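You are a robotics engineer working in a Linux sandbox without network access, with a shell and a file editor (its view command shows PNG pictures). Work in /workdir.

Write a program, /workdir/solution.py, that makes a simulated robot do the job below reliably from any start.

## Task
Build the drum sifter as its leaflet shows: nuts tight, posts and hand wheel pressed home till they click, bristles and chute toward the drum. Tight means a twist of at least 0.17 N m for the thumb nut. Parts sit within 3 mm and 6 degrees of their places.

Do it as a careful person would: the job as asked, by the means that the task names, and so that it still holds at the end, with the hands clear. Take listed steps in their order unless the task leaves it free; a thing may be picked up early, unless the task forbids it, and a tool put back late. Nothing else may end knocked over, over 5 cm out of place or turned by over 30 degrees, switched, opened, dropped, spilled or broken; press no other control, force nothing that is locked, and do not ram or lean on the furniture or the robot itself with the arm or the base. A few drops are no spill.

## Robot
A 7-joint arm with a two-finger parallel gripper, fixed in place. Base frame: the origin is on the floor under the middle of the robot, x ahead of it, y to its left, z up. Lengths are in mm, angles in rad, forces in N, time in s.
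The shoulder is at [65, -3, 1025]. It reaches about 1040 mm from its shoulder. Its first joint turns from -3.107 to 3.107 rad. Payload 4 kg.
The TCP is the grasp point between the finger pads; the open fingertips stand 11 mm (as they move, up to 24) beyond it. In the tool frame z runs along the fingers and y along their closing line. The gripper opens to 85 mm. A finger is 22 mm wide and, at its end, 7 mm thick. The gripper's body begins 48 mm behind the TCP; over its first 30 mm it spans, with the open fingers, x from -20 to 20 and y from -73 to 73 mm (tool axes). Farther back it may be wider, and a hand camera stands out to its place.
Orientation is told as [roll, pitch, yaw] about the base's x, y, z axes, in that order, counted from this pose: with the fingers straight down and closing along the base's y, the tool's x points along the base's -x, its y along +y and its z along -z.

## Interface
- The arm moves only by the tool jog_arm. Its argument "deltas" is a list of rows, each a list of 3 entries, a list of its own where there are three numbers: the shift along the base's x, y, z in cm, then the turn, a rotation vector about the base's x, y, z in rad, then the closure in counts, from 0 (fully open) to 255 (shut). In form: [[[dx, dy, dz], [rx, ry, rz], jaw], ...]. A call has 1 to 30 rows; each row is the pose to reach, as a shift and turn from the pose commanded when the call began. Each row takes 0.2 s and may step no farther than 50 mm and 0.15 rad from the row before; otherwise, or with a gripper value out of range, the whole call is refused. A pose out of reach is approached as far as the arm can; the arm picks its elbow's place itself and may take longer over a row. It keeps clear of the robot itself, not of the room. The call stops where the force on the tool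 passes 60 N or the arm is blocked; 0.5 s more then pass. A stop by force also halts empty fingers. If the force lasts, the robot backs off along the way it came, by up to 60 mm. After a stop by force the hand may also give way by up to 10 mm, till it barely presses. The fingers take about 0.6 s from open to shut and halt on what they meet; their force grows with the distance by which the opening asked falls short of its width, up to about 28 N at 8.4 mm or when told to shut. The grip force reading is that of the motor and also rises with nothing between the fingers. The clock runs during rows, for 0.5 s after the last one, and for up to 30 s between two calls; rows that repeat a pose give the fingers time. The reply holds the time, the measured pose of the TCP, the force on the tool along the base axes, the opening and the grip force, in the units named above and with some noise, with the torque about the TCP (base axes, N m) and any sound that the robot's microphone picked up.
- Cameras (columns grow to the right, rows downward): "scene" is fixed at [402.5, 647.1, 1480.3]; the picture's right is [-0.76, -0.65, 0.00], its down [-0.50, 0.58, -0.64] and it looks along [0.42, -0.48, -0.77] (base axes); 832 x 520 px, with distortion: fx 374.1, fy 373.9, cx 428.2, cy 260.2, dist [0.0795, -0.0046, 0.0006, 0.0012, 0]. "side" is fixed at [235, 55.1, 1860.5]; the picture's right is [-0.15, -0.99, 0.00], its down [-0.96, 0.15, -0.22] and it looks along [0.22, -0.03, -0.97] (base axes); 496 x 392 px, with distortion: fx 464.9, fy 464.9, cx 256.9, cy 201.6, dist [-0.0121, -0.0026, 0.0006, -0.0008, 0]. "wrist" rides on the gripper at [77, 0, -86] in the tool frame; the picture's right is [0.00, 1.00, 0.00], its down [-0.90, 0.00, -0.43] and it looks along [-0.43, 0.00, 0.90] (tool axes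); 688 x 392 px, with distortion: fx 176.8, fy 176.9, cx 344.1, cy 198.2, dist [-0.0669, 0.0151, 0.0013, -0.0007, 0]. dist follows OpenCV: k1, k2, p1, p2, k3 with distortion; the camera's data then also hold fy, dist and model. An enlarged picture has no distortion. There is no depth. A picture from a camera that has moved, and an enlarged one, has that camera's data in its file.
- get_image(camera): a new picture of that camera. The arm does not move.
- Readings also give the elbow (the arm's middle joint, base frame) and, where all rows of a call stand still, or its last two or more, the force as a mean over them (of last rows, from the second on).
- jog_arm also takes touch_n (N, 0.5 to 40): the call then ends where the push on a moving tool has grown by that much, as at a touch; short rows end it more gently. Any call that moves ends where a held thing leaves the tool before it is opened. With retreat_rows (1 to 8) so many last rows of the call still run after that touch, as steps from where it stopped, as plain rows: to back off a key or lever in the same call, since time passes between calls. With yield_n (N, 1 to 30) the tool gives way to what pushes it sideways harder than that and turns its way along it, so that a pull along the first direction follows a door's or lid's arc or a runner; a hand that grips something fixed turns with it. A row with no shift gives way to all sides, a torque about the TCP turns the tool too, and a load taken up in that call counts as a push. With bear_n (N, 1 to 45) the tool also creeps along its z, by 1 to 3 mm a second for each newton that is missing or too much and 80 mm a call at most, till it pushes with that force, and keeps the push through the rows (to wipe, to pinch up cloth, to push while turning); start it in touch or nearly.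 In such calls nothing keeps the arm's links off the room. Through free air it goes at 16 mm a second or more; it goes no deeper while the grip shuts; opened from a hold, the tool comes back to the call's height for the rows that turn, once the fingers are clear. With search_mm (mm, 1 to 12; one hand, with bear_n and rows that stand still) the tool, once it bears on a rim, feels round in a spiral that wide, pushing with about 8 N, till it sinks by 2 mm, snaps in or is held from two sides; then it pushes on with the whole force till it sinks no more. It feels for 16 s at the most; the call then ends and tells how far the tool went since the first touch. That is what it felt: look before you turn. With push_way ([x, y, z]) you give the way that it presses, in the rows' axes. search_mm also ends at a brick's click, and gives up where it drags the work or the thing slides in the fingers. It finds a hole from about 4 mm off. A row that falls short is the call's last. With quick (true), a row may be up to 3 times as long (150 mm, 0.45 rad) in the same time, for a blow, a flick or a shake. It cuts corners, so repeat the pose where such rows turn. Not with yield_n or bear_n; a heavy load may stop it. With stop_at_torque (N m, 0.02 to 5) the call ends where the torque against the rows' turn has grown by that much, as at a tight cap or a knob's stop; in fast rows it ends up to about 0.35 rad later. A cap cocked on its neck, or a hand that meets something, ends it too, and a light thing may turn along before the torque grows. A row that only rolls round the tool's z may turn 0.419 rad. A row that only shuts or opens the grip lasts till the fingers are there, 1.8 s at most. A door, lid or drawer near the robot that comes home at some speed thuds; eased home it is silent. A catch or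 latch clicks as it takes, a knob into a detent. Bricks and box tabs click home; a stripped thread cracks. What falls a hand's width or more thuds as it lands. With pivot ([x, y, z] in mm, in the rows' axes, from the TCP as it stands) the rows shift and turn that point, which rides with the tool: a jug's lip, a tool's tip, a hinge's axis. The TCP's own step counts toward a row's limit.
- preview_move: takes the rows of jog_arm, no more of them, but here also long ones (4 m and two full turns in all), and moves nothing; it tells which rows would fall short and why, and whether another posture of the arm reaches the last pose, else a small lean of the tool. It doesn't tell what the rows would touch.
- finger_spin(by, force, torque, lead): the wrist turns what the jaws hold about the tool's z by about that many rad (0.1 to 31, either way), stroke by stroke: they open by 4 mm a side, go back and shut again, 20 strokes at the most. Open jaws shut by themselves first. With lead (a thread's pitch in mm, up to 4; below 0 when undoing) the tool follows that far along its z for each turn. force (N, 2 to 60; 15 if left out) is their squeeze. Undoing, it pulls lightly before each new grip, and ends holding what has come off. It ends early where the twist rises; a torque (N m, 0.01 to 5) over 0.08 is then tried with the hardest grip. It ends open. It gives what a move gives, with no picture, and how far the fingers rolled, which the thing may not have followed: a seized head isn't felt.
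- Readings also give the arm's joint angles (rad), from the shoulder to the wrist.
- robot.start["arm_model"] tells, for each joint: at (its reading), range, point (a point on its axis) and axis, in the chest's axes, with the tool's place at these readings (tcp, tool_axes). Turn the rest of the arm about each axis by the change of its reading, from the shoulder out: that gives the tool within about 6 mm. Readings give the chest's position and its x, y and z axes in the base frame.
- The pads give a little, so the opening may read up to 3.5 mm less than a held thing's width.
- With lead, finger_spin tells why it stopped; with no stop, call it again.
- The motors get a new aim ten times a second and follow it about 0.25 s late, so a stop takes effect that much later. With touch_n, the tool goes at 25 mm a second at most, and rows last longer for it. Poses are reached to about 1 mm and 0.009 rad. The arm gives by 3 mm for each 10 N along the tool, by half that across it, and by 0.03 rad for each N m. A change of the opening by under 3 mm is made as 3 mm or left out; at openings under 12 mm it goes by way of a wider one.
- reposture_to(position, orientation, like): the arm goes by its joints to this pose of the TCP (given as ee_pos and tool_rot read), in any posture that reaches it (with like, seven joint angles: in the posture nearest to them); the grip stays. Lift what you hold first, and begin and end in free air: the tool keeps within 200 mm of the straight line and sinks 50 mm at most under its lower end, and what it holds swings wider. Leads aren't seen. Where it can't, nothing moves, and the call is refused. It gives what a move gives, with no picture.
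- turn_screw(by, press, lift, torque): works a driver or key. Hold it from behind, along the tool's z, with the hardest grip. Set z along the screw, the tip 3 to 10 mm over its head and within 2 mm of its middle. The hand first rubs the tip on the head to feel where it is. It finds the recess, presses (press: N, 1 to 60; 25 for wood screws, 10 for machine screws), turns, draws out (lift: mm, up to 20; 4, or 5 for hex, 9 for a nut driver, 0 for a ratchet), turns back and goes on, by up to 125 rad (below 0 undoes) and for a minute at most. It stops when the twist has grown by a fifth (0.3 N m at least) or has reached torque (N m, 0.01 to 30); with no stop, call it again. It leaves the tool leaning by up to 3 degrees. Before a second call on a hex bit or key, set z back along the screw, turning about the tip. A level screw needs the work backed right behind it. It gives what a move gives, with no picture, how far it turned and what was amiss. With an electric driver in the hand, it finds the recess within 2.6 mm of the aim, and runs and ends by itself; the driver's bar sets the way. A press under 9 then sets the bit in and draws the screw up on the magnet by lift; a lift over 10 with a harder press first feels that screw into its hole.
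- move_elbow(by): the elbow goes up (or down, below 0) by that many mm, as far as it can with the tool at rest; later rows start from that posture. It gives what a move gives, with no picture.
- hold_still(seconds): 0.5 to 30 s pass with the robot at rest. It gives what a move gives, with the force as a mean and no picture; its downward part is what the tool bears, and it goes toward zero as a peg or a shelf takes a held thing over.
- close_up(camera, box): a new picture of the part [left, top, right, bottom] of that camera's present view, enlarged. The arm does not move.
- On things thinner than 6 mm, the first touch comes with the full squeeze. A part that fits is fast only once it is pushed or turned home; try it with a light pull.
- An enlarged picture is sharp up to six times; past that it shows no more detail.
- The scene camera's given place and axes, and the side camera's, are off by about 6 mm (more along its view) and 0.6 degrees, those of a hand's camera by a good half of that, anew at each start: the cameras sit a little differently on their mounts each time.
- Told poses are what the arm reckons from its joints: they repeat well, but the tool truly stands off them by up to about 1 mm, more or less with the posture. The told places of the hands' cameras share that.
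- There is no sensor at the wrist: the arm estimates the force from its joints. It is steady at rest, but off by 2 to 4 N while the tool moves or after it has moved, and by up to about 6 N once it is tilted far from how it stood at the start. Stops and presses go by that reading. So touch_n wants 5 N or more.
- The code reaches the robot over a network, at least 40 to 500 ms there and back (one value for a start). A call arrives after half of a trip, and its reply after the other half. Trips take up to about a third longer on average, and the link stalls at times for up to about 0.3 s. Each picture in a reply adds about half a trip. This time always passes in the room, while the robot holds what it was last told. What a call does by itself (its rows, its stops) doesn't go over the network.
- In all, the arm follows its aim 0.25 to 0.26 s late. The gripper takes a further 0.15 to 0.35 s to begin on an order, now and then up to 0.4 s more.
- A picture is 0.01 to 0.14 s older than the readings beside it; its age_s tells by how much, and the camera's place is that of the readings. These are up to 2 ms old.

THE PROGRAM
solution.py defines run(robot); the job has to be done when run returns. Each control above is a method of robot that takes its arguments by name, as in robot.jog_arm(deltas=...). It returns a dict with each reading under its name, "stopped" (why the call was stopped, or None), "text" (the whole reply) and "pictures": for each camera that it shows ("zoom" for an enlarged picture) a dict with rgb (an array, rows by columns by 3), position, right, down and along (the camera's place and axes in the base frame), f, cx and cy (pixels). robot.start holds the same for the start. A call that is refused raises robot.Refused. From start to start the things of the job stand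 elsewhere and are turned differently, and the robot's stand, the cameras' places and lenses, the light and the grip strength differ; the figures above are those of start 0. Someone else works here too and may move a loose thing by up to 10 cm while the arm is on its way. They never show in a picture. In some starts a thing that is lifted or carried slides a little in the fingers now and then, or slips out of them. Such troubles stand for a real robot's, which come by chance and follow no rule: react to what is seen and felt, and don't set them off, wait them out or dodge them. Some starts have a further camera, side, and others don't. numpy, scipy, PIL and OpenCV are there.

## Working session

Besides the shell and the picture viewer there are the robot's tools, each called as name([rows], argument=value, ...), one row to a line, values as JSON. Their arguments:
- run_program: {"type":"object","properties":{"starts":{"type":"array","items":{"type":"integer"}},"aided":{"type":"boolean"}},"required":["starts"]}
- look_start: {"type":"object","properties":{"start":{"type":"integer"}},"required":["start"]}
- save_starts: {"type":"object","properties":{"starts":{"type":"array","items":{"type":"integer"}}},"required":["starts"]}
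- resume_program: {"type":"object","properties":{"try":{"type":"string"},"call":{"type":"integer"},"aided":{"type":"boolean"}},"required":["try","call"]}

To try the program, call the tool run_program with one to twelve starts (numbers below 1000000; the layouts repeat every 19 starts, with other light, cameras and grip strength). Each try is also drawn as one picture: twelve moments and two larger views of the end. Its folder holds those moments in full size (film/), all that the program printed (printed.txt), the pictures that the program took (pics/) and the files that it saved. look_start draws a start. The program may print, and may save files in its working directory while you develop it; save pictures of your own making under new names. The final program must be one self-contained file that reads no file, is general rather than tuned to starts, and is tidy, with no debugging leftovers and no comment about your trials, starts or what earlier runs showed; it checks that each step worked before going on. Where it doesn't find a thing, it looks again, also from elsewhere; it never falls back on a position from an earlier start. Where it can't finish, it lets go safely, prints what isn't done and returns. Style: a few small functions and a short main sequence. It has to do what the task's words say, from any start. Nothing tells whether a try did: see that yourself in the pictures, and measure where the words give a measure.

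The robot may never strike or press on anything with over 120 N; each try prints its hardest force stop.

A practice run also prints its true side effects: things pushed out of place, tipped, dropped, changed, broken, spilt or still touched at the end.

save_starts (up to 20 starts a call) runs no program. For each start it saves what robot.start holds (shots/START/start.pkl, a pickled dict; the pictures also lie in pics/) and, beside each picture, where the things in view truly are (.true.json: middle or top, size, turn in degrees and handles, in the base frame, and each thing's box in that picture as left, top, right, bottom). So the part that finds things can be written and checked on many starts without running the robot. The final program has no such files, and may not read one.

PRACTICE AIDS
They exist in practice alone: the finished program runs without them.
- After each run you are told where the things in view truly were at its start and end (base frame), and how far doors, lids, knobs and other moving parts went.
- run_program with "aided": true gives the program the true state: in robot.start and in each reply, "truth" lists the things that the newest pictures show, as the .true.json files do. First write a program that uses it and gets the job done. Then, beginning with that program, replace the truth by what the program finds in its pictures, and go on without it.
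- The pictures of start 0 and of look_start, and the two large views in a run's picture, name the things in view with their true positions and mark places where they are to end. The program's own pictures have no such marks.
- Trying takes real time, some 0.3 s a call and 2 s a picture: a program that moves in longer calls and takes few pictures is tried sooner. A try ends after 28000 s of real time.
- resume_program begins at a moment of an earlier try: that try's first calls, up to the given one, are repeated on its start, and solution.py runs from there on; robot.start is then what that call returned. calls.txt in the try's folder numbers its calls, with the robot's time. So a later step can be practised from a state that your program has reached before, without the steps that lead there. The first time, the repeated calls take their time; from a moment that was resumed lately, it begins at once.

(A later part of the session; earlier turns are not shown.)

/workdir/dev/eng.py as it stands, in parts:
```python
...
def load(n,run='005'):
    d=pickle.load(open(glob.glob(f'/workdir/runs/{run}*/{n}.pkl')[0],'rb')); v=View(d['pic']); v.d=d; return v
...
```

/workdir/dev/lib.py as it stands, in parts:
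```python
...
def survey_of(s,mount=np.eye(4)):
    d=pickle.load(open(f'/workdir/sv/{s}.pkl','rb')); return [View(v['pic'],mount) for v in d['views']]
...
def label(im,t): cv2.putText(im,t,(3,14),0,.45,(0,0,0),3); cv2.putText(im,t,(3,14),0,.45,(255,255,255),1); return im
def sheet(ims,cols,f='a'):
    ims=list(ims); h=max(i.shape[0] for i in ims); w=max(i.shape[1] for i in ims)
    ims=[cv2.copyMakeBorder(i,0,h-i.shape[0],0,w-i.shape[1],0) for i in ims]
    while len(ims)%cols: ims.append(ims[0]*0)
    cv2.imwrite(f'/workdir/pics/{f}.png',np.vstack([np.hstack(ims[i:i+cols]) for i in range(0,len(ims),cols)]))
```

```bash
cd /workdir; cat src/30_view.py; cat dev/lib.py; cat dev/base.py; cat dev/colors.py
```

```text
# ---------------------------------------------------------------- pictures

class View:
    """An enlarged picture of the wrist camera; mount is the error of that camera's told place."""

    def __init__(self, picture, mount, screens=np.zeros((0, 4, 3))):
        self.rgb, self.f, self.middle = picture['rgb'], picture['f'], np.array([picture['cx'], picture['cy']])
        axes = np.array([picture['right'], picture['down'], picture['along']]).T
        self.told = nudge([*picture['position'], *Rotation.from_matrix(axes).as_rotvec()])
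        self.camera, self.screens, self.tints = self.told @ mount, screens, {}
        self.log = cv2.GaussianBlur(np.log(self.rgb.astype('f4') + 20), (0, 0), 0.6)

    def pixels(self, points):
        return points[..., :2] / np.maximum(points[..., 2:], 1) * self.f + self.middle

    def shows(self, points):
        """Whether points, given in the camera's axes, lie within the picture."""
        uv = self.pixels(points)
        return (uv > 2).all(-1) & (uv < np.array(self.rgb.shape[1::-1]) - 3).all(-1) & (points[..., 2] > 20)

    def steps(self, uv, normal, reach):
        """Offsets and weights of the steps in colour along short lines across expected edges."""
        along = np.arange(-reach - 2, reach + 3.0)
        grid = (uv[:, None, None] + along[:, None, None] * normal[:, None, None]
                + np.array([[-1.2], [0], [1.2]]) * (normal[:, ::-1] * [1, -1])[:, None, None])
        lines = cv2.remap(self.log, grid.astype('f4').reshape(len(uv), -1, 2), None, cv2.INTER_LINEAR,
                          borderMode=cv2.BORDER_REPLICATE).reshape(len(uv), len(along), 3, 3).mean(2)
        slope = norm(lines[:, 2:] - lines[:, :-2], axis=2)
        a, b, c = slope[:, :-2], slope[:, 1:-1], slope[:, 2:]
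        offset = along[2:-2] + np.clip(0.5 * (a - c) / np.minimum(a - 2 * b + c, -1e-6), -0.5, 0.5)
        return offset, np.where((b > a) & (b >= c), b * b / (b * b + 0.12 ** 2), 0)


def hidden(points, quads):
    """Which points lie behind some quad, seen from the origin."""
    normal = unit(areas(quads))
    level = (normal * quads[:, 0]).sum(1)
    quads, normal, level = (a[level < 0].astype('f4') for a in (quads, normal, level))
    points = points.T.astype('f4')
    covered = normal @ points < level[:, None] - 0.8
    for k in range(4):
        covered &= np.cross(quads[:, k], quads[:, (k + 1) % 4]) @ points <= 0
    return covered.any(0)


def in_sight(shape, view, M, points, facing):
    """Indices of the facing points that the view shows, with the shape at M in the camera's axes."""
    points = apply(M, points)
    index = np.flatnonzero(facing & view.shows(points))
    return index[~hidden(points[index], np.concatenate([apply(M, shape.quads), apply(inv(view.camera), view.screens)]))]


def outline(shape, view, M):
    """The edge points in sight, their pixels, and the directions across the edges there."""
    front = np.einsum('nkj,nj->nk', shape.normals, inv(M)[:3, 3] - shape.edge) > 0
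    index = in_sight(shape, view, M, shape.edge, np.where(shape.sharp, front.any(1), front[:, 0] != front[:, 1]))
    points = shape.edge[index]
    uv = view.pixels(apply(M, points))
    return points, uv, unit(view.pixels(apply(M, points + 0.1 * shape.tangent[index])) - uv)[:, ::-1] * [1, -1]


def fit(sightings, place, spread, reaches=(6, 3, 2)):
    """The parameters x at which the edges of (shape, view) pairs, put at place(x), match their pictures."""
    spread = np.array(spread, float) + 1e-6
    x = np.zeros(len(spread))
    for reach in reaches:
        seen = [(k, view, *outline(shape, view, M)) for k, ((shape, view), M) in enumerate(zip(sightings, place(x)))]
        seen = [item for item in seen if len(item[2])]
        if not seen:
            break

        def moved(x):
            M = place(x)
            return np.concatenate([((view.pixels(apply(M[k], points)) - uv) * normal).sum(1)
                                   for k, view, points, uv, normal in seen])
        offset, weight = map(np.concatenate, zip(*[view.steps(uv, n, reach + 1) for _, view, _, uv, n in seen]))
        now = moved(x)
        slopes = np.array([(moved(x + 1e-3 * step) - now) / 1e-3 for step in np.diag(spread)]).T
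        for blur in np.geomspace(reach / 2, max(reach / 6, 0.7), 8):
            error = offset - moved(x)[:, None]
            share = weight * np.exp(-0.5 * (error / blur) ** 2)
            share /= (share.sum(1, keepdims=True) + 0.15) * 8 * blur ** 2
            stiffness = (slopes.T * share.sum(1)) @ slopes + np.eye(len(x))
            x = x + spread * np.linalg.solve(stiffness, slopes.T @ (share * error).sum(1) - x / spread)
    return x


def refine(shape, T, views, spread, frame=None, reaches=(6, 3, 2)):
    """Fits a pose; spread tells how far it may shift and turn in the axes of a frame, by default about its middle."""
    frame = shift(*apply(T, shape.centre)) if frame is None else frame
    eyes, inner = [inv(view.camera) @ frame for view in views], inv(frame) @ T
    x = fit([(shape, view) for view in views], lambda x: np.array(eyes) @ (nudge(x) @ inner), spread, reaches)
    return frame @ nudge(x) @ inner
import glob,pickle,json,time,sys
for _f in sorted(glob.glob('/workdir/src/*.py')): exec(compile(open(_f).read(),_f,'exec'))
np.set_printoptions(precision=3,suppress=True,linewidth=170)
D=pi/180
def survey_of(s,mount=np.eye(4)):
    d=pickle.load(open(f'/workdir/sv/{s}.pkl','rb')); return [View(v['pic'],mount) for v in d['views']]
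def truth_of(s):
    T={}
    for f in glob.glob(f'/workdir/shots/{s%19}/pics/*.true.json'):
        for t in json.load(open(f))['things']: T[(t['name'],tuple(t['centre']))]=t
    return [T[k] for k in sorted(T)]
NAMES={'long catch pan':LONG_PAN,'short catch pan':SHORT_PAN,'drum stand':STAND,'axle keeper':KEEPER,'mesh drum':DRUM,'drum brush':BRUSH,'feed hopper':HOPPER,'thumb nut':NUT,'hand wheel':WHEEL,'metal post':POST}
def draw(v,pairs,k=1,col=(255,255,0)):
    im=cv2.resize(v.rgb[:,:,::-1],None,fx=k,fy=k,interpolation=cv2.INTER_CUBIC)
    for sh,T in pairs:
        for u in (outline(sh,v,inv(v.camera)@T)[1]+.5)*k-.5: cv2.circle(im,tuple(np.round(u*16).astype(int)),int(8*k**.5),col,-1,cv2.LINE_AA,4)
    return im
def crop(v,sh,T,size=(330,260),kmax=4,pad=30):
    uv=np.clip(v.pixels(apply(inv(v.camera)@T,sh.corners)),0,v.rgb.shape[1::-1]); c=(uv.max(0)+uv.min(0))/2; ext=np.ptp(uv,axis=0)+pad
    k=min(size[0]/ext[0],size[1]/ext[1],kmax); return cv2.getRectSubPix(draw(v,[(sh,T)],k),size,tuple(c*k))
def label(im,t): cv2.putText(im,t,(3,14),0,.45,(0,0,0),3); cv2.putText(im,t,(3,14),0,.45,(255,255,255),1); return im
def sheet(ims,cols,f='a'):
    ims=list(ims); h=max(i.shape[0] for i in ims); w=max(i.shape[1] for i in ims)
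    ims=[cv2.copyMakeBorder(i,0,h-i.shape[0],0,w-i.shape[1],0) for i in ims]
    while len(ims)%cols: ims.append(ims[0]*0)
    cv2.imwrite(f'/workdir/pics/{f}.png',np.vstack([np.hstack(ims[i:i+cols]) for i in range(0,len(ims),cols)]))
import numpy as np, cv2, pickle, time
from scipy.spatial.transform import Rotation as Rot
def rx(a): c,s=np.cos(a),np.sin(a); return np.array([[1,0,0],[0,c,-s],[0,s,c]])
def ry(a): c,s=np.cos(a),np.sin(a); return np.array([[c,0,s],[0,1,0],[-s,0,c]])
def rz(a): c,s=np.cos(a),np.sin(a); return np.array([[c,-s,0],[s,c,0],[0,0,1]])
R0=np.diag([-1.,1,-1])
def rpy2R(r): return Rot.from_euler('xyz',r).as_matrix()@R0
def yawR(y,pitch=0,roll=0): return rpy2R([roll,pitch,y])
SH=np.array([60,0,1025.]); L1,L2,L3=420.8,314.4,309.5
def fk(q):
    A=rz(q[0])@ry(q[1]); B=A@rz(-q[2])@ry(q[3]); C=B@rz(-q[4])@ry(q[5])@rz(np.pi-q[6])
    return SH+A[:,2]*L1+B[:,2]*L2+C[:,2]*L3, C
def ik(p,R):
    W=p-L3*R[:,2]-SH; d=np.linalg.norm(W)
    q4=np.arccos(np.clip((d*d-L1*L1-L2*L2)/(2*L1*L2),-1,1)); q1=np.arctan2(W[1],W[0])
    q2=np.arctan2(np.hypot(W[0],W[1]),W[2])-np.arctan2(L2*np.sin(q4),L1+L2*np.cos(q4))
    M=(rz(q1)@ry(q2+q4)).T@R@rz(np.pi)
    return np.array([q1,q2,0,q4,-np.arctan2(M[1,2],M[0,2]),np.arccos(np.clip(M[2,2],-1,1)),-np.arctan2(M[2,1],-M[2,0])])
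def okq(q): return .25<q[3]<2.45 and .25<q[5]<1.98 and abs(q[6])<2.9 and abs(q[4])<2.9
class Arm:
    def __init__(s,robot):
        s.r=robot; s.jaw=0; s.take(robot.start if "ee_pos" in robot.start else robot.hold_still(seconds=.5))
    def take(s,r):
        s.last=r; s.p=np.array(r['ee_pos'],float); s.R=rpy2R(r['tool_rot']); s.q=np.array(r['joint angles'])
        pass
        return r
    def path(s,poses,jaw=None,**kw):
        jaw=s.jaw if jaw is None else jaw; s.jaw=jaw
        while poses:
            ch,poses=poses[:30],poses[30:]
            r=s.take(s.r.jog_arm(deltas=[[((p-s.p)/10).tolist(),Rot.from_matrix(R@s.R.T).as_rotvec().tolist(),int(jaw)] for p,R in ch],**kw))
            if r['stopped']: break
        return r
    def go(s,p,R=None,jaw=None,step=45,**kw):
        p=np.array(p,float); R=s.R if R is None else R
        rv=Rot.from_matrix(R@s.R.T).as_rotvec()
        n=int(max(1,np.ceil(np.linalg.norm(p-s.p)/step),np.ceil(np.linalg.norm(rv)/.13)))
        return s.path([(s.p+(p-s.p)*k/n,Rot.from_rotvec(rv*k/n).as_matrix()@s.R) for k in range(1,n+1)],jaw,**kw)
    def travel(s,p,R,zs=960,jaw=None):
        p=np.array(p,float)
        if np.linalg.norm(p[:2]-s.p[:2])<50 : zs=0
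        if s.p[2]<zs: s.go([s.p[0],s.p[1],zs])
        pb=np.array([p[0],p[1],max(p[2],zs)])
        qa,qb=ik(s.p,s.R),ik(pb,R)
        if not okq(qb): print('bad q',qb.round(2))
        if abs(qa[6]-s.q[6])>3.2: qa[6]+=2*np.pi*np.sign(s.q[6]-qa[6])
        for n in range(1,200):
            P=[(s.p+(pb-s.p)*t,fk(qa+(qb-qa)*t)[1]) for t in np.linspace(0,1,n+1)]
            if np.linalg.norm(pb-s.p)/n<44 and max(Rot.from_matrix(a[1]@b[1].T).magnitude() for a,b in zip(P,P[1:]))<.13: break
        s.path(P[1:],jaw)
        if np.linalg.norm(p-s.p)>3: s.go(p,R)
        return s.last
    def save(s,name,rep,key):
        p=rep['pictures'][key]
        cv2.imwrite(name+'.png',p['rgb'][:,:,::-1]); d=dict(pic=p,p=s.p,R=s.R,q=s.q,w=s.last['gripper_width'])
        pickle.dump(d,open(name+'.pkl','wb'))
    def pic(s,name,cam='wrist'):
        rep=s.r.get_image(camera=cam); s.save(name,rep,cam); return rep
    def zoom(s,name,box,cam='wrist'):
        rep=s.r.close_up(camera=cam,box=box); s.save(name,rep,'zoom'); return rep
CP=np.array([77,0,-86.]); CR=np.array([[0,1,0],[-.9027,0,-.4303],[-.4303,0,.9027]])
def box_at(a,X,rad):
    c=CR@(a.R.T@(np.array(X,float)-a.p)-CP)
    x,y=c[:2]/c[2]; r2=x*x+y*y; k=1-.0669*r2+.0151*r2*r2
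    u,v=344+176.8*x*k,198+176.8*y*k
    h=max(33,rad*176.8/c[2]); w=h*688/392
    h=min(h,196); w=min(w,344)
    u=np.clip(u,w,688-w); v=np.clip(v,h,392-h)
    return [int(u-w),int(v-h),int(u+w),int(v+h)]
def look(a,name,X,rad,dist,yaw=0,elev=0,off=.2,zmin=915):
    R=yawR(yaw,-(elev+off-.445))
    d=rz(yaw)@np.array([np.sin(elev),0,-np.cos(elev)])
    p=np.array(X,float)-d*dist-R@CP
    if p[2]<zmin: print('low',name,p); p-=d*(zmin-p[2])/np.cos(elev)
    if not okq(ik(p,R)): print('skip',name,ik(p,R).round(2)); return
    a.travel(p,R); print(name,(a.p-p).round(1),a.q.round(2),ik(p,R).round(2))
    return a.zoom(name,box_at(a,X,rad))
from lib import *
OFF={'drum brush':0,'axle keeper':0,'drum stand':0}
out={}
for s in range(19):
    V=survey_of(s); wood=[]
    for t in truth_of(s):
        sh=NAMES[t['name']]
        if t['tilt']>3 and sh is not DRUM: continue
        yaw=t['yaw']*D+(pi/2 if sh is DRUM else 0)
        T=shift(*t['centre'])@turn(z=yaw)@shift(*-sh.centre)
        vs=[v for v in V if v.shows(apply(inv(v.camera)@T,sh.centre))]
        for v in vs:
            Tv=refine(sh,T,[v],[5,5,.1,0,0,.02],reaches=(10,5,2)); M=inv(v.camera)@Tv
            i=in_sight(sh,v,M,sh.paint,((inv(M)[:3,3]-sh.paint)*sh.paint_normal).sum(1)>0)
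            uv=v.pixels(apply(M,sh.paint[i])).round().astype(int)
            out.setdefault(t['name'],[]).append((s,v.rgb[uv[:,1],uv[:,0]]))
            if sh in (NUT,KEEPER):
                P=apply(inv(v.camera),np.c_[t['centre'][:2]+RANDOM.normal(size=(40,2))*45,np.full(40,740)]); uv=v.pixels(P[v.shows(P)]).astype(int)
                out.setdefault('wood',[]).append((s,v.rgb[uv[:,1],uv[:,0]]))
pickle.dump(out,open('/workdir/dev/colors.pkl','wb'))
for s in range(19):
    print(s,[ (n[-6:],np.median(np.concatenate([c for k,c in out[n] if k==s]),0).astype(int).tolist()) for n in ('wood','axle keeper','thumb nut','long catch pan','hand wheel')])
```

```bash
cd /workdir; ls start0/pics shots/0/pics; cat dev/exp.py; cat dev/run.py; cat tt.py; python3 tt.py | head -60
```

```text
shots/0/pics:
000_scene.json
000_scene.png
000_scene.true.json
000_side.json
000_side.png
000_side.true.json
000_wrist.json
000_wrist.png
000_wrist.true.json

start0/pics:
000_scene.json
000_scene.png
000_side.json
000_side.png
000_wrist.json
000_wrist.png
def pose(R=np.eye(3), p=(0,0,0)):
    T=np.eye(4); T[:3,:3]=R; T[:3,3]=p; return T
def shift(x=0,y=0,z=0): return pose(p=(x,y,z))
def turn(x=0,y=0,z=0): return pose(Rot.from_rotvec([x,y,z]).as_matrix())
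inv=np.linalg.inv; D=np.pi/180; pi=np.pi
def cnt(w): return int(np.clip(255*(1-w/85.3),0,255))
def tip(w): return 11+np.sqrt(57.15**2-(w/2-4.9)**2)-43.6
def G(p,yaw,depth,w,tilt=0,roll=0): return shift(*p)@turn(z=yaw)@turn(x=roll)@turn(y=tilt)@pose(R0)@shift(z=depth-tip(w))
def say(tag,r):
    ex=[l for l in r['text'].split('\n') if not l.startswith(('time_s','ee_pos','tool_rot','force:','moment:','gripper_width','grip_force','joint','elbow','chest'))]
    print(tag,r['ee_pos'],r['tool_rot'],'F',r['force'],'M',r['moment'],'w',r['gripper_width'],r['grip_force'],ex)
def goT(a,T,**k): return a.go(T[:3,3],T[:3,:3],**k)
def trav(a,T,**k): return a.travel(T[:3,3],T[:3,:3],**k)
def fine(a,T,n=2):
    e=[]
    for k in range(n):
        e.append(((a.p-T[:3,3]).round(1).tolist(),round(Rot.from_matrix(a.R@T[:3,:3].T).magnitude(),4))); goT(a,T)
    print('  fine',e,(a.p-T[:3,3]).round(1),round(Rot.from_matrix(a.R@T[:3,:3].T).magnitude(),4))
def jaw(a,w): return a.path([(a.p,a.R)],jaw=cnt(w))
def pick(a,T,w,up=50):
    trav(a,shift(z=up)@T,jaw=cnt(w),zs=1010); goT(a,shift(z=10)@T,step=15); goT(a,T); say('closed',jaw(a,0)); g=pose(a.R,a.p)
    say('lift',goT(a,shift(z=30)@T,step=8)); return g
def place(a,T,w,name,up=30,over=3,touch=8):
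    trav(a,shift(z=up+30)@T,zs=1010); goT(a,shift(z=up)@T,step=10); fine(a,shift(z=up)@T)
    a.zoom(name,[194,130,494,301]); print('  target',T[:3,3].round(1))
    say('down',goT(a,shift(z=-over)@T,step=5,touch_n=touch)); say('open',jaw(a,w)); a.go(a.p+[0,0,50],step=12); a.zoom(name+'b',[194,130,494,301])
B=shift(574.06,46.34,740)@turn(z=-90.22*D); H=18
def xfer(a,P,Q,g,w,name,**k):
    t=pick(a,P@g,w); place(a,Q@inv(P)@t,w,name,**k)
def P(x,y,z,yaw): return shift(x,y,z)@turn(z=yaw*D)
def press(a,T,w,name,up=30,over=3,bear=8,rel=True):
    trav(a,shift(z=up+30)@T,zs=1010); goT(a,shift(z=up)@T,step=10); fine(a,shift(z=up)@T,1)
    a.zoom(name,[194,130,494,301]); print('  target',T[:3,3].round(1))
    for k in range(4):
        r=goT(a,shift(z=-over)@T,step=5,touch_n=bear); say('down',r)
        if a.p[2]<T[2,3]+1.5: break
    if rel: say('open',jaw(a,w)); a.go(a.p+[0,0,50],step=12); a.zoom(name+'b',[194,130,494,301])
def xf(a,P,Q,g,w,name,**k):
    t=pick(a,P@g,w); press(a,Q@inv(P)@t,w,name,**k)
def run(robot):
    a=Arm(robot); out=[]
    def stop(az,rad,side,lean,z=1065):
        R=rz(az)@ry(-lean)@rz(side*pi/2)@R0
        p=np.array([60+rad*np.cos(az),rad*np.sin(az),z])
        a.travel(p,R,zs=0)
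        pic=robot.close_up(camera='wrist',box=[172,14,516,210])['pictures']['zoom']
        out.append(dict(pic=pic,p=a.p,R=a.R,q=a.q))
    a.go([a.p[0],a.p[1],1065])
    for az in np.radians(np.arange(110,-61,-17)): stop(az,540,-1,0)
    for az in np.radians(np.arange(-55,111,23)): stop(az,340,1,.3)
    pickle.dump(dict(views=out,start={k:v for k,v in robot.start.items()}),open('survey.pkl','wb'))
import json,pickle,glob,numpy as np
R={}
for s in range(19):
    d=pickle.load(open(f'shots/{s}/start.pkl','rb'))
    print(s,d['ee_pos'],[ (c,p['position'].round().tolist()) for c,p in d['pictures'].items() if c!='wrist'])
    T={}
    for f in glob.glob(f'shots/{s}/pics/*.true.json'):
        for t in json.load(open(f))['things']:
            T[(t['name'],tuple(t['centre']))]=t
    for k in sorted(T):
        R.setdefault(k[0],{}).setdefault(s,[]).append(T[k])
for n in R:
    print(n)
    for s in R[n]:
        print('  ',s,' | '.join('%d %d %d y%d t%d'%(*t['centre'],t['yaw'],t['tilt']) for t in R[n][s]))
0 [270.4, 372.0, 990.1] [('scene', [402.0, 647.0, 1480.0]), ('side', [235.0, 55.0, 1860.0])]
1 [133.3, 439.5, 1017.4] [('scene', [399.0, 648.0, 1479.0]), ('side', [41.0, 178.0, 2215.0])]
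2 [276.7, 386.4, 1008.4] [('scene', [401.0, -496.0, 1481.0]), ('side', [29.0, 347.0, 1868.0])]
3 [435.9, 175.4, 995.2] [('scene', [224.0, -648.0, 1320.0]), ('side', [222.0, 218.0, 1910.0])]
4 [267.8, 359.8, 1058.6] [('scene', [399.0, 647.0, 1319.0]), ('side', [245.0, 398.0, 1786.0])]
5 [483.6, 249.0, 1055.0] [('scene', [52.0, 498.0, 1480.0]), ('side', [311.0, -336.0, 1859.0])]
6 [162.5, 429.8, 1057.1] [('scene', [398.0, -646.0, 1482.0]), ('side', [248.0, 228.0, 1835.0])]
7 [234.8, 378.4, 1085.1] [('scene', [402.0, -496.0, 1480.0]), ('side', [204.0, -138.0, 1880.0])]
8 [459.3, 26.4, 1032.0] [('scene', [399.0, 498.0, 1479.0]), ('side', [458.0, 507.0, 2173.0])]
9 [469.8, 43.4, 1089.0] [('scene', [54.0, 498.0, 1321.0]), ('side', [772.0, 236.0, 1864.0])]
10 [473.1, -41.2, 1035.8] [('scene', [222.0, 647.0, 1480.0]), ('side', [816.0, 275.0, 1829.0])]
11 [520.1, 55.9, 988.2] [('scene', [51.0, 496.0, 1320.0]), ('side', [90.0, 76.0, 2223.0])]
12 [278.5, 415.4, 1044.2] [('scene', [54.0, -498.0, 1321.0]), ('side', [220.0, 101.0, 1853.0])]
13 [510.9, 23.4, 1032.8] [('scene', [400.0, 646.0, 1320.0]), ('side', [711.0, 194.0, 1834.0])]
14 [535.3, 55.6, 1020.3] [('scene', [401.0, 647.0, 1480.0]), ('side', [725.0, 493.0, 2158.0])]
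15 [273.3, 355.6, 1029.1] [('scene', [400.0, 497.0, 1319.0]), ('side', [478.0, 164.0, 1896.0])]
16 [75.0, 453.7, 992.0] [('scene', [53.0, 651.0, 1320.0]), ('side', [297.0, 136.0, 1879.0])]
17 [366.1, 371.0, 1008.5] [('scene', [400.0, -498.0, 1479.0]), ('side', [122.0, -360.0, 2164.0])]
18 [122.5, 443.1, 1071.8] [('scene', [398.0, 648.0, 1479.0]), ('side', [548.0, 594.0, 1885.0])]
axle keeper
   0 506 329 755 y-12 t0 | 724 336 746 y101 t0
   1 535 647 746 y139 t0 | 643 657 746 y-109 t0
   2 224 809 746 y-109 t0 | 327 766 746 y85 t0
   3 420 579 746 y1 t0 | 606 384 755 y-157 t0
   4 487 380 755 y171 t0 | 710 462 746 y-157 t0
   5 443 332 755 y72 t0 | 590 459 746 y-63 t0
   6 390 526 746 y-90 t0 | 440 298 755 y2 t0
   7 409 529 746 y-119 t0 | 447 396 755 y-85 t0
   8 574 262 749 y81 t90 | 695 438 746 y-12 t0
   9 426 510 755 y130 t0 | 532 345 755 y106 t0
   10 455 573 746 y67 t0 | 493 470 755 y-125 t0
   11 562 512 746 y-70 t0 | 756 380 746 y114 t0
   12 446 383 755 y74 t0 | 588 354 755 y83 t0
   13 528 453 746 y-80 t0 | 675 298 746 y167 t0
   14 532 593 746 y121 t0 | 688 365 746 y-176 t0
   15 542 371 755 y-85 t0 | 651 510 746 y-2 t0
   16 215 808 746 y153 t0 | 306 620 755 y-135 t0
   17 569 279 755 y-119 t0 | 695 477 746 y-17 t0
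   18 213 857 746 y-24 t0 | 276 654 755 y-167 t0
drum brush
   0 552 -206 758 y-90 t0
   1 457 -55 756 y92 t19
   2 626 161 758 y163 t7
   3 559 -103 758 y-88 t0
   4 552 -101 758 y-90 t0
   5 497 -278 758 y-91 t0
   6 510 -152 758 y-88 t0
   7 716 -340 749 y169 t0
   8 757 -236 749 y166 t0
   9 768 -204 749 y-18 t0
   10 530 -153 758 y92 t0
   11 544 -202 758 y-90 t0
   12 483 -100 758 y-91 t0
   13 502 -206 758 y-90 t0
   14 556 -134 758 y-95 t0
   15 502 -156 758 y-90 t0
   16 603 221 758 y145 t0
   17 533 -227 758 y-98 t0
   18 517 221 758 y-46 t0
drum stand
```

View /workdir/start0/pics/000_scene.png

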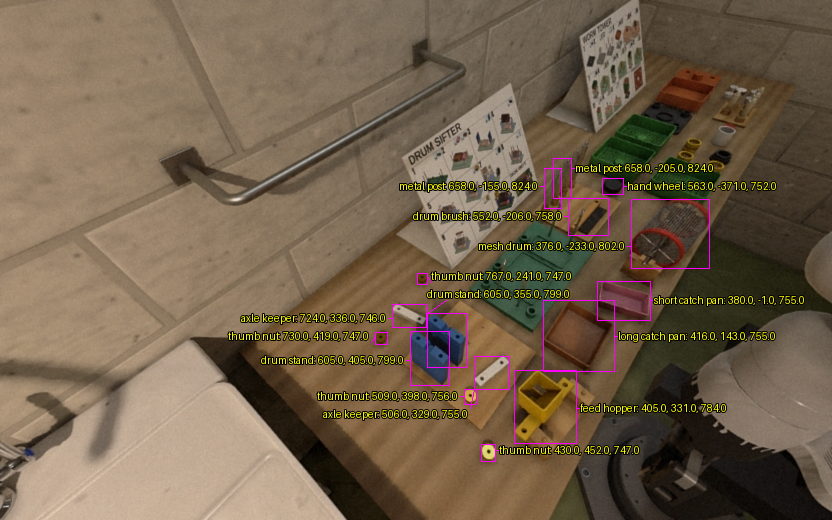

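```bash
cd /workdir/dev; cat > t1.py <<'E'
from lib import *
s=int(sys.argv[1]); V=survey_of(s)
sheet([label(cv2.resize(v.rgb[:,:,::-1],None,fx=.6,fy=.6,interpolation=cv2.INTER_AREA),str(i)) for i,v in enumerate(V)],4)
print(V[0].f,V[0].middle,V[0].rgb.shape,[v.camera[:3,3].round() for v in V])
E
python3 t1.py 1; python3 ../tt.py | sed -n 60,260p
```

```text
323.3 [342.9 366.1] (389, 688, 3) [array([-197.,  481., 1150.]), array([ -48.,  536., 1150.]), array([ 116.,  543., 1150.]), array([ 271.,  501., 1151.]), array([ 408.,  419., 1150.]), array([ 516.,  297., 1150.]), array([ 583.,  151., 1151.]), array([ 604.,   -8., 1150.]), array([ 578., -169., 1150.]), array([ 506., -312., 1150.]), array([ 397., -430., 1150.]), array([ 176., -302., 1147.]), array([ 284., -234., 1145.]), array([ 357., -125., 1146.]), array([ 382.,    1., 1146.]), array([ 356.,  126., 1147.]), array([ 283.,  234., 1146.]), array([ 173.,  301., 1146.]), array([  47.,  324., 1147.])]Traceback (most recent call last):
  File "/workdir/dev/../tt.py", line 4, in <module>
    d=pickle.load(open(f'shots/{s}/start.pkl','rb'))
                  ~~~~^^^^^^^^^^^^^^^^^^^^^^^^^^^^^
FileNotFoundError: [Errno 2] No such file or directory: 'shots/0/start.pkl'
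```

View /workdir/pics/a.png

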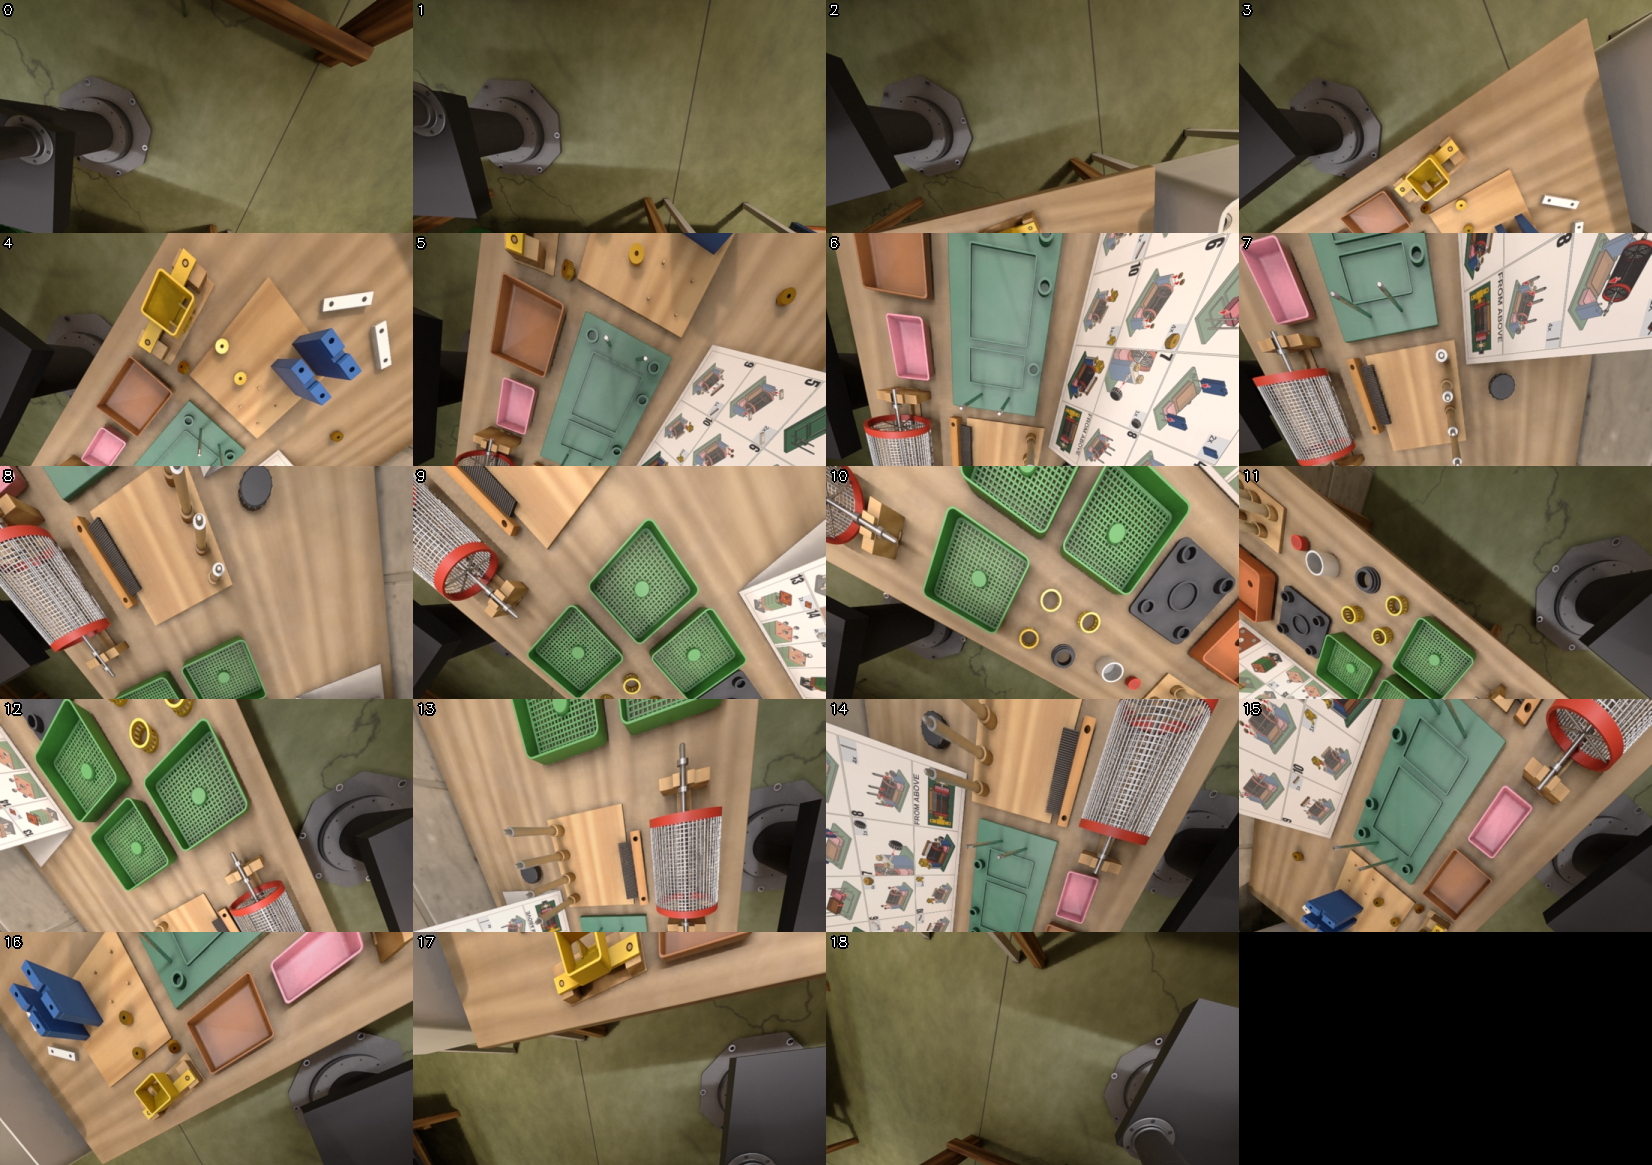

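```bash
cd /workdir; python3 tt.py | sed -n 60,260p; python3 - <<'E'
import json,glob
print(json.dumps(json.load(open('shots/0/pics/000_scene.true.json')))[:1500])
E
```

```text
drum stand
   0 605 355 799 y-90 t0 | 605 405 799 y-90 t0
   1 555 505 799 y-90 t0 | 555 555 799 y-90 t0
   2 141 714 799 y-45 t0 | 177 679 799 y-45 t0
   3 605 455 799 y-90 t0 | 605 505 799 y-90 t0
   4 604 439 799 y-93 t0 | 606 488 799 y-93 t0
   5 541 292 799 y-93 t0 | 544 341 799 y-93 t0
   6 555 405 799 y-90 t0 | 555 455 799 y-90 t0
   7 555 405 799 y-90 t0 | 555 455 799 y-90 t0
   8 555 405 799 y-90 t0 | 555 455 799 y-90 t0
   9 547 518 799 y-88 t0 | 548 468 799 y-88 t0
   10 625 444 799 y-92 t0 | 627 494 799 y-92 t0
   11 605 355 799 y-90 t0 | 605 405 799 y-90 t0
   12 541 519 799 y-85 t0 | 546 469 799 y-85 t0
   13 555 355 799 y-90 t0 | 555 405 799 y-90 t0
   14 589 521 799 y-87 t0 | 592 471 799 y-87 t0
   15 532 471 799 y-85 t0 | 537 421 799 y-85 t0
   16 218 716 799 y-43 t0 | 254 681 799 y-43 t0
   17 605 355 799 y-90 t0 | 605 405 799 y-90 t0
   18 141 714 799 y-45 t0 | 177 679 799 y-45 t0
feed hopper
   0 405 331 784 y-8 t12
   1 330 437 787 y8 t0
   2 67 480 787 y44 t0
   3 397 402 787 y-2 t0
   4 375 431 787 y14 t0
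   5 284 306 784 y-157 t11
   6 278 364 763 y-65 t31
   7 302 356 762 y2 t33
   8 317 392 787 y5 t0
   9 287 460 784 y150 t11
   10 348 441 784 y-155 t11
   11 387 305 787 y0 t0
   12 332 444 787 y-8 t0
   13 327 349 787 y16 t0
   14 408 567 761 y-168 t29
   15 337 355 787 y0 t0
   16 110 526 787 y45 t0
   17 391 311 787 y4 t0
   18 58 489 787 y45 t0
hand wheel
   0 563 -371 752 y-48 t0
   1 715 -75 752 y180 t0
   2 738 388 752 y168 t0
   3 747 -289 752 y38 t0
   4 820 -162 752 y172 t0
   5 684 -182 752 y102 t0
   6 451 -276 752 y143 t0
   7 760 -195 752 y165 t0
   8 544 -114 761 y54 t0
   9 561 -264 752 y24 t0
   10 776 -148 752 y-12 t0
   11 760 -363 752 y-48 t0
   12 464 -261 752 y175 t0
   13 753 -288 752 y-108 t0
   14 528 -252 761 y25 t0
   15 516 -301 753 y164 t2
   16 707 129 752 y94 t0
   17 685 -360 752 y3 t0
   18 704 371 752 y110 t0
long catch pan
   0 416 143 755 y-88 t0
   1 360 275 755 y-90 t0
   2 173 364 755 y-148 t0
   3 384 230 755 y128 t0
   4 404 204 755 y-89 t0
   5 356 91 755 y173 t0
   6 350 176 755 y-97 t0
   7 364 189 755 y-86 t0
   8 333 160 755 y-89 t0
   9 326 218 755 y-89 t0
   10 414 204 755 y-92 t0
   11 387 159 755 y3 t0
   12 350 228 755 y-11 t0
   13 341 145 755 y85 t0
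   14 402 251 755 y8 t0
   15 351 151 755 y-171 t0
   16 266 362 755 y-111 t0
   17 387 114 755 y-59 t0
   18 190 372 755 y-41 t0
mesh drum
   0 376 -233 802 y176 t90
   1 356 -77 802 y180 t90
   2 436 102 802 y-144 t90
   3 376 -145 802 y180 t90
   4 375 -143 802 y-179 t90
   5 344 -281 802 y-176 t90
   6 310 -184 802 y-179 t90
   7 349 -195 802 y178 t90
   8 309 -181 802 y-179 t90
   9 333 -141 802 y-175 t90
   10 380 -111 802 y-173 t90
   11 390 -231 802 y172 t90
   12 341 -132 802 y-172 t90
   13 324 -211 802 y179 t90
   14 383 -118 802 y-171 t90
   15 351 -174 802 y179 t90
   16 486 124 802 y-142 t90
   17 374 -238 802 y-180 t90
   18 436 86 802 y-139 t90
metal post
   0 658 -205 824 y-90 t0 | 658 -155 824 y-90 t0
   1 608 -55 824 y-90 t0 | 608 -5 824 y-90 t0
   2 552 338 824 y-43 t0 | 589 304 824 y-43 t0
   3 663 -48 824 y-88 t0 | 665 -98 824 y-88 t0
   4 658 -99 824 y-90 t0 | 658 -49 824 y-90 t0
   5 603 -279 824 y-91 t0 | 603 -229 824 y-91 t0
   6 614 -98 824 y-88 t0 | 616 -148 824 y-88 t0
   7 608 -155 824 y-90 t0 | 608 -105 824 y-90 t0
   8 605 -154 824 y-92 t0 | 606 -104 824 y-92 t0
   9 584 -102 824 y-89 t0 | 584 -52 824 y-89 t0
   10 645 -147 824 y-99 t0 | 653 -97 824 y-99 t0
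   11 650 -202 824 y-90 t0 | 650 -152 824 y-90 t0
   12 589 -102 824 y-91 t0 | 590 -52 824 y-91 t0
   13 608 -205 824 y-90 t0 | 608 -155 824 y-90 t0
   14 662 -143 824 y-95 t0 | 666 -93 824 y-95 t0
   15 608 -155 824 y-90 t0 | 608 -105 824 y-90 t0
   16 646 356 824 y-45 t0 | 681 320 824 y-45 t0
   17 658 -205 824 y-90 t0 | 658 -155 824 y-90 t0
   18 558 331 824 y-46 t0 | 593 295 824 y-46 t0
short catch pan
   0 380 -1 755 y108 t0
   1 371 136 755 y-178 t0
   2 298 292 755 y-39 t0
   3 392 93 755 y-97 t0
   4 389 82 755 y-89 t0
   5 365 -56 755 y-76 t0
   6 346 42 755 y-98 t0
   7 317 34 755 y120 t0
   8 326 42 755 y-79 t0
   9 336 87 755 y-116 t0
   10 405 95 755 y-90 t0
   11 402 -3 755 y-80 t0
   12 346 91 755 y-105 t0
   13 325 28 755 y-89 t0
   14 379 135 755 y-103 t0
   15 339 25 755 y-91 t0
   16 344 270 755 y-47 t0
   17 391 -37 755 y-98 t0
   18 272 277 755 y-40 t0
thumb nut
   0 430 452 747 y-25 t0 | 509 398 756 y-110 t0 | 730 419 747 y61 t0 | 767 241 747 y94 t0
   1 396 383 750 y157 t50 | 423 457 756 y36 t0 | 486 442 756 y-122 t0 | 737 504 747 y-140 t0
   2 -30 583 747 y3 t0 | 26 725 747 y150 t0 | 119 562 756 y111 t0 | 204 252 747 y165 t0
   3 328 399 747 y114 t0 | 534 449 756 y81 t0 | 725 418 747 y113 t0 | 784 458 747 y146 t0
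   4 457 532 751 y28 t90 | 526 452 756 y-27 t0 | 549 394 756 y-128 t0 | 625 552 747 y-124 t0
   5 363 444 747 y130 t0 | 489 414 747 y161 t0 | 502 463 747 y-130 t0 | 708 423 747 y137 t0
   6 337 481 747 y-166 t0 | 641 222 747 y70 t0 | 655 351 747 y-143 t0 | 687 402 747 y-128 t0
   7 510 297 756 y170 t0 | 641 334 747 y-133 t0 | 644 32 747 y113 t0 | 698 351 747 y1 t0
   8 334 527 747 y140 t0 | 421 427 756 y110 t0 | 570 322 756 y-148 t0 | 664 507 747 y1 t0
   9 399 315 747 y103 t0 | 476 646 747 y-84 t0 | 578 626 747 y1 t0 | 702 412 747 y-136 t0
   10 330 313 747 y-59 t0 | 693 607 747 y-96 t0 | 699 231 747 y14 t0 | 784 390 747 y106 t0
   11 320 277 747 y-35 t0 | 384 449 747 y159 t0 | 448 322 747 y114 t0 | 477 444 751 y7 t90
   12 395 611 747 y-164 t0 | 508 588 747 y6 t0 | 665 381 747 y-77 t0 | 722 429 747 y-152 t0
   13 494 250 756 y146 t0 | 643 99 747 y-88 t0 | 665 382 747 y47 t0 | 753 396 747 y-80 t0
   14 478 423 756 y-22 t0 | 532 422 756 y-84 t0 | 695 191 747 y73 t0 | 771 423 747 y100 t0
   15 340 463 747 y-155 t0 | 647 345 747 y-161 t0 | 703 424 747 y141 t0 | 742 360 747 y-159 t0
   16 27 512 747 y-84 t0 | 39 690 747 y-119 t0 | 179 575 756 y-109 t0 | 233 597 756 y139 t0
   17 322 298 747 y32 t0 | 425 464 747 y69 t0 | 517 490 747 y155 t0 | 733 290 747 y-107 t0
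   18 40 414 747 y14 t0 | 98 532 747 y141 t0 | 107 634 756 y134 t0 | 235 569 756 y128 t0
{"time_s": 0.0, "things": [{"name": "long catch pan", "centre": [416.0, 143.0, 755.0], "size": [124.0, 100.0, 30.0], "yaw": -88.0, "tilt": 0, "foot_top_z": [740.0, 770.0], "box": [543, 300, 614, 371]}, {"name": "short catch pan", "centre": [380.0, -1.0, 755.0], "size": [60.0, 100.0, 30.0], "yaw": 108.0, "tilt": 0, "foot_top_z": [740.0, 770.0], "box": [597, 281, 650, 320]}, {"name": "drum stand", "centre": [605.0, 405.0, 799.0], "size": [18.0, 80.0, 100.0], "yaw": -90.0, "tilt": 0, "foot_top_z": [749.0, 849.0], "box": [410, 331, 449, 385]}, {"name": "axle keeper", "centre": [724.0, 336.0, 746.0], "size": [18.0, 80.0, 12.0], "yaw": 101.0, "tilt": 0, "foot_top_z": [740.0, 752.0], "box": [392, 304, 426, 327]}, {"name": "drum stand", "centre": [605.0, 355.0, 799.0], "size": [18.0, 80.0, 100.0], "yaw": -90.0, "tilt": 0, "foot_top_z": [749.0, 849.0], "box": [427, 313, 466, 367]}, {"name": "axle keeper", "centre": [506.0, 329.0, 755.0], "size": [18.0, 80.0, 12.0], "yaw": -12.0, "tilt": 0, "foot_top_z": [749.0, 761.0], "box": [474, 356, 509, 389]}, {"name": "mesh drum", "centre": [376.0, -233.0, 802.0], "size": [104.0, 104.0, 296.0], "yaw": 176.0, "tilt": 90, "foot_top_z": [741.0, 863.0], "box": [631, 199, 709, 268]}, {"name": "drum brush", "centre": [552.0, -206.0, 758.0], "size": [148.0, 44.0, 18.0], "yaw": -90.0, "tilt": 0, "foot_top_z": [749.0, 767.0], "box": [568, 198, 608, 235]}, {"name": "feed hopper", "centre": [405.0, 331.0, 784.0], "size": [56.0, 144.0, 78.0], "yaw": -8.0, "
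```

```bash
cd /workdir/dev; cat > t2.py <<'E'
from lib import *
C=pickle.load(open('colors.pkl','rb'))
wood={s:np.median(np.concatenate([c for k,c in C['wood'] if k==s]),0) for s in range(19)}
im=np.full((900,1500,3),30,np.uint8)
for j,(n,L) in enumerate(C.items()):
    P=[]
    for s,c in L:
        if not len(c): continue
        l=np.log(c+8.)-np.log(wood[s]+8)+np.log(np.array([190,152,112])+8)
        P.append(l)
    P=np.concatenate(P); a=P[:,0]-P[:,1]; b=P[:,1]-P[:,2]; v=P.mean(1)
    print(n,len(P),'r-g',np.percentile(a,[5,25,50,75,95]).round(2),'g-b',np.percentile(b,[5,25,50,75,95]).round(2),'v',np.percentile(v,[5,25,50,75,95]).round(2))
    ox,oy=(j%4)*370,(j//4)*300
    for k in RANDOM.choice(len(P),min(len(P),4000),replace=False):
        col=np.clip(np.exp(P[k])-8,0,255)[::-1].tolist()
        cv2.circle(im,(int(ox+130+a[k]*170),int(oy+220-b[k]*100)),1,col,-1)
    cv2.line(im,(ox+130,oy),(ox+130,oy+290),(90,90,90)); cv2.line(im,(ox,oy+220),(ox+360,oy+220),(90,90,90))
    cv2.putText(im,n,(ox+3,oy+14),0,.45,(255,255,255),1)
cv2.imwrite('../pics/a.png',im)
E
python3 t2.py
```

```text
axle keeper 4657 r-g [-0.16  0.02  0.07  0.12  0.21] g-b [-0.27  0.03  0.07  0.14  0.26] v [4.64 5.   5.5  5.58 5.69]
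wood 15207 r-g [-0.18  0.19  0.21  0.24  0.3 ] g-b [-0.02  0.25  0.29  0.35  0.82] v [4.29 4.89 5.05 5.14 5.38]
drum brush 2678 r-g [0.08 0.11 0.14 0.2  0.33] g-b [0.05 0.08 0.12 0.2  0.42] v [3.7  4.24 4.48 4.67 4.89]
drum stand 5438 r-g [-0.44 -0.31 -0.17  0.01  0.16] g-b [-0.55 -0.4  -0.32 -0.21  0.03] v [3.77 4.22 4.43 4.6  4.94]
hand wheel 2671 r-g [0.01 0.03 0.05 0.13 0.25] g-b [-0.03 -0.01  0.02  0.13  0.34] v [3.75 4.37 4.6  4.74 4.93]
long catch pan 3947 r-g [0.27 0.32 0.36 0.48 0.57] g-b [0.17 0.27 0.36 0.58 0.69] v [4.09 4.4  4.79 4.97 5.15]
mesh drum 2280 r-g [0.11 0.59 0.84 1.   1.15] g-b [0.03 0.15 0.26 0.34 0.45] v [3.98 4.45 4.7  4.93 5.23]
metal post 4934 r-g [0.07 0.19 0.23 0.26 0.4 ] g-b [0.09 0.29 0.37 0.45 0.71] v [4.4  4.67 4.82 4.95 5.22]
short catch pan 4788 r-g [0.3  0.4  0.46 0.55 0.61] g-b [-0.14 -0.1  -0.08 -0.05  0.25] v [4.44 4.89 5.08 5.25 5.41]
thumb nut 10439 r-g [0.03 0.25 0.31 0.37 0.5 ] g-b [0.17 0.76 1.04 1.27 1.66] v [3.94 4.32 4.51 4.86 5.47]
feed hopper 1573 r-g [0.18 0.25 0.29 0.32 0.39] g-b [0.63 0.94 1.45 1.81 2.16] v [3.97 4.3  4.54 4.85 5.24]
```

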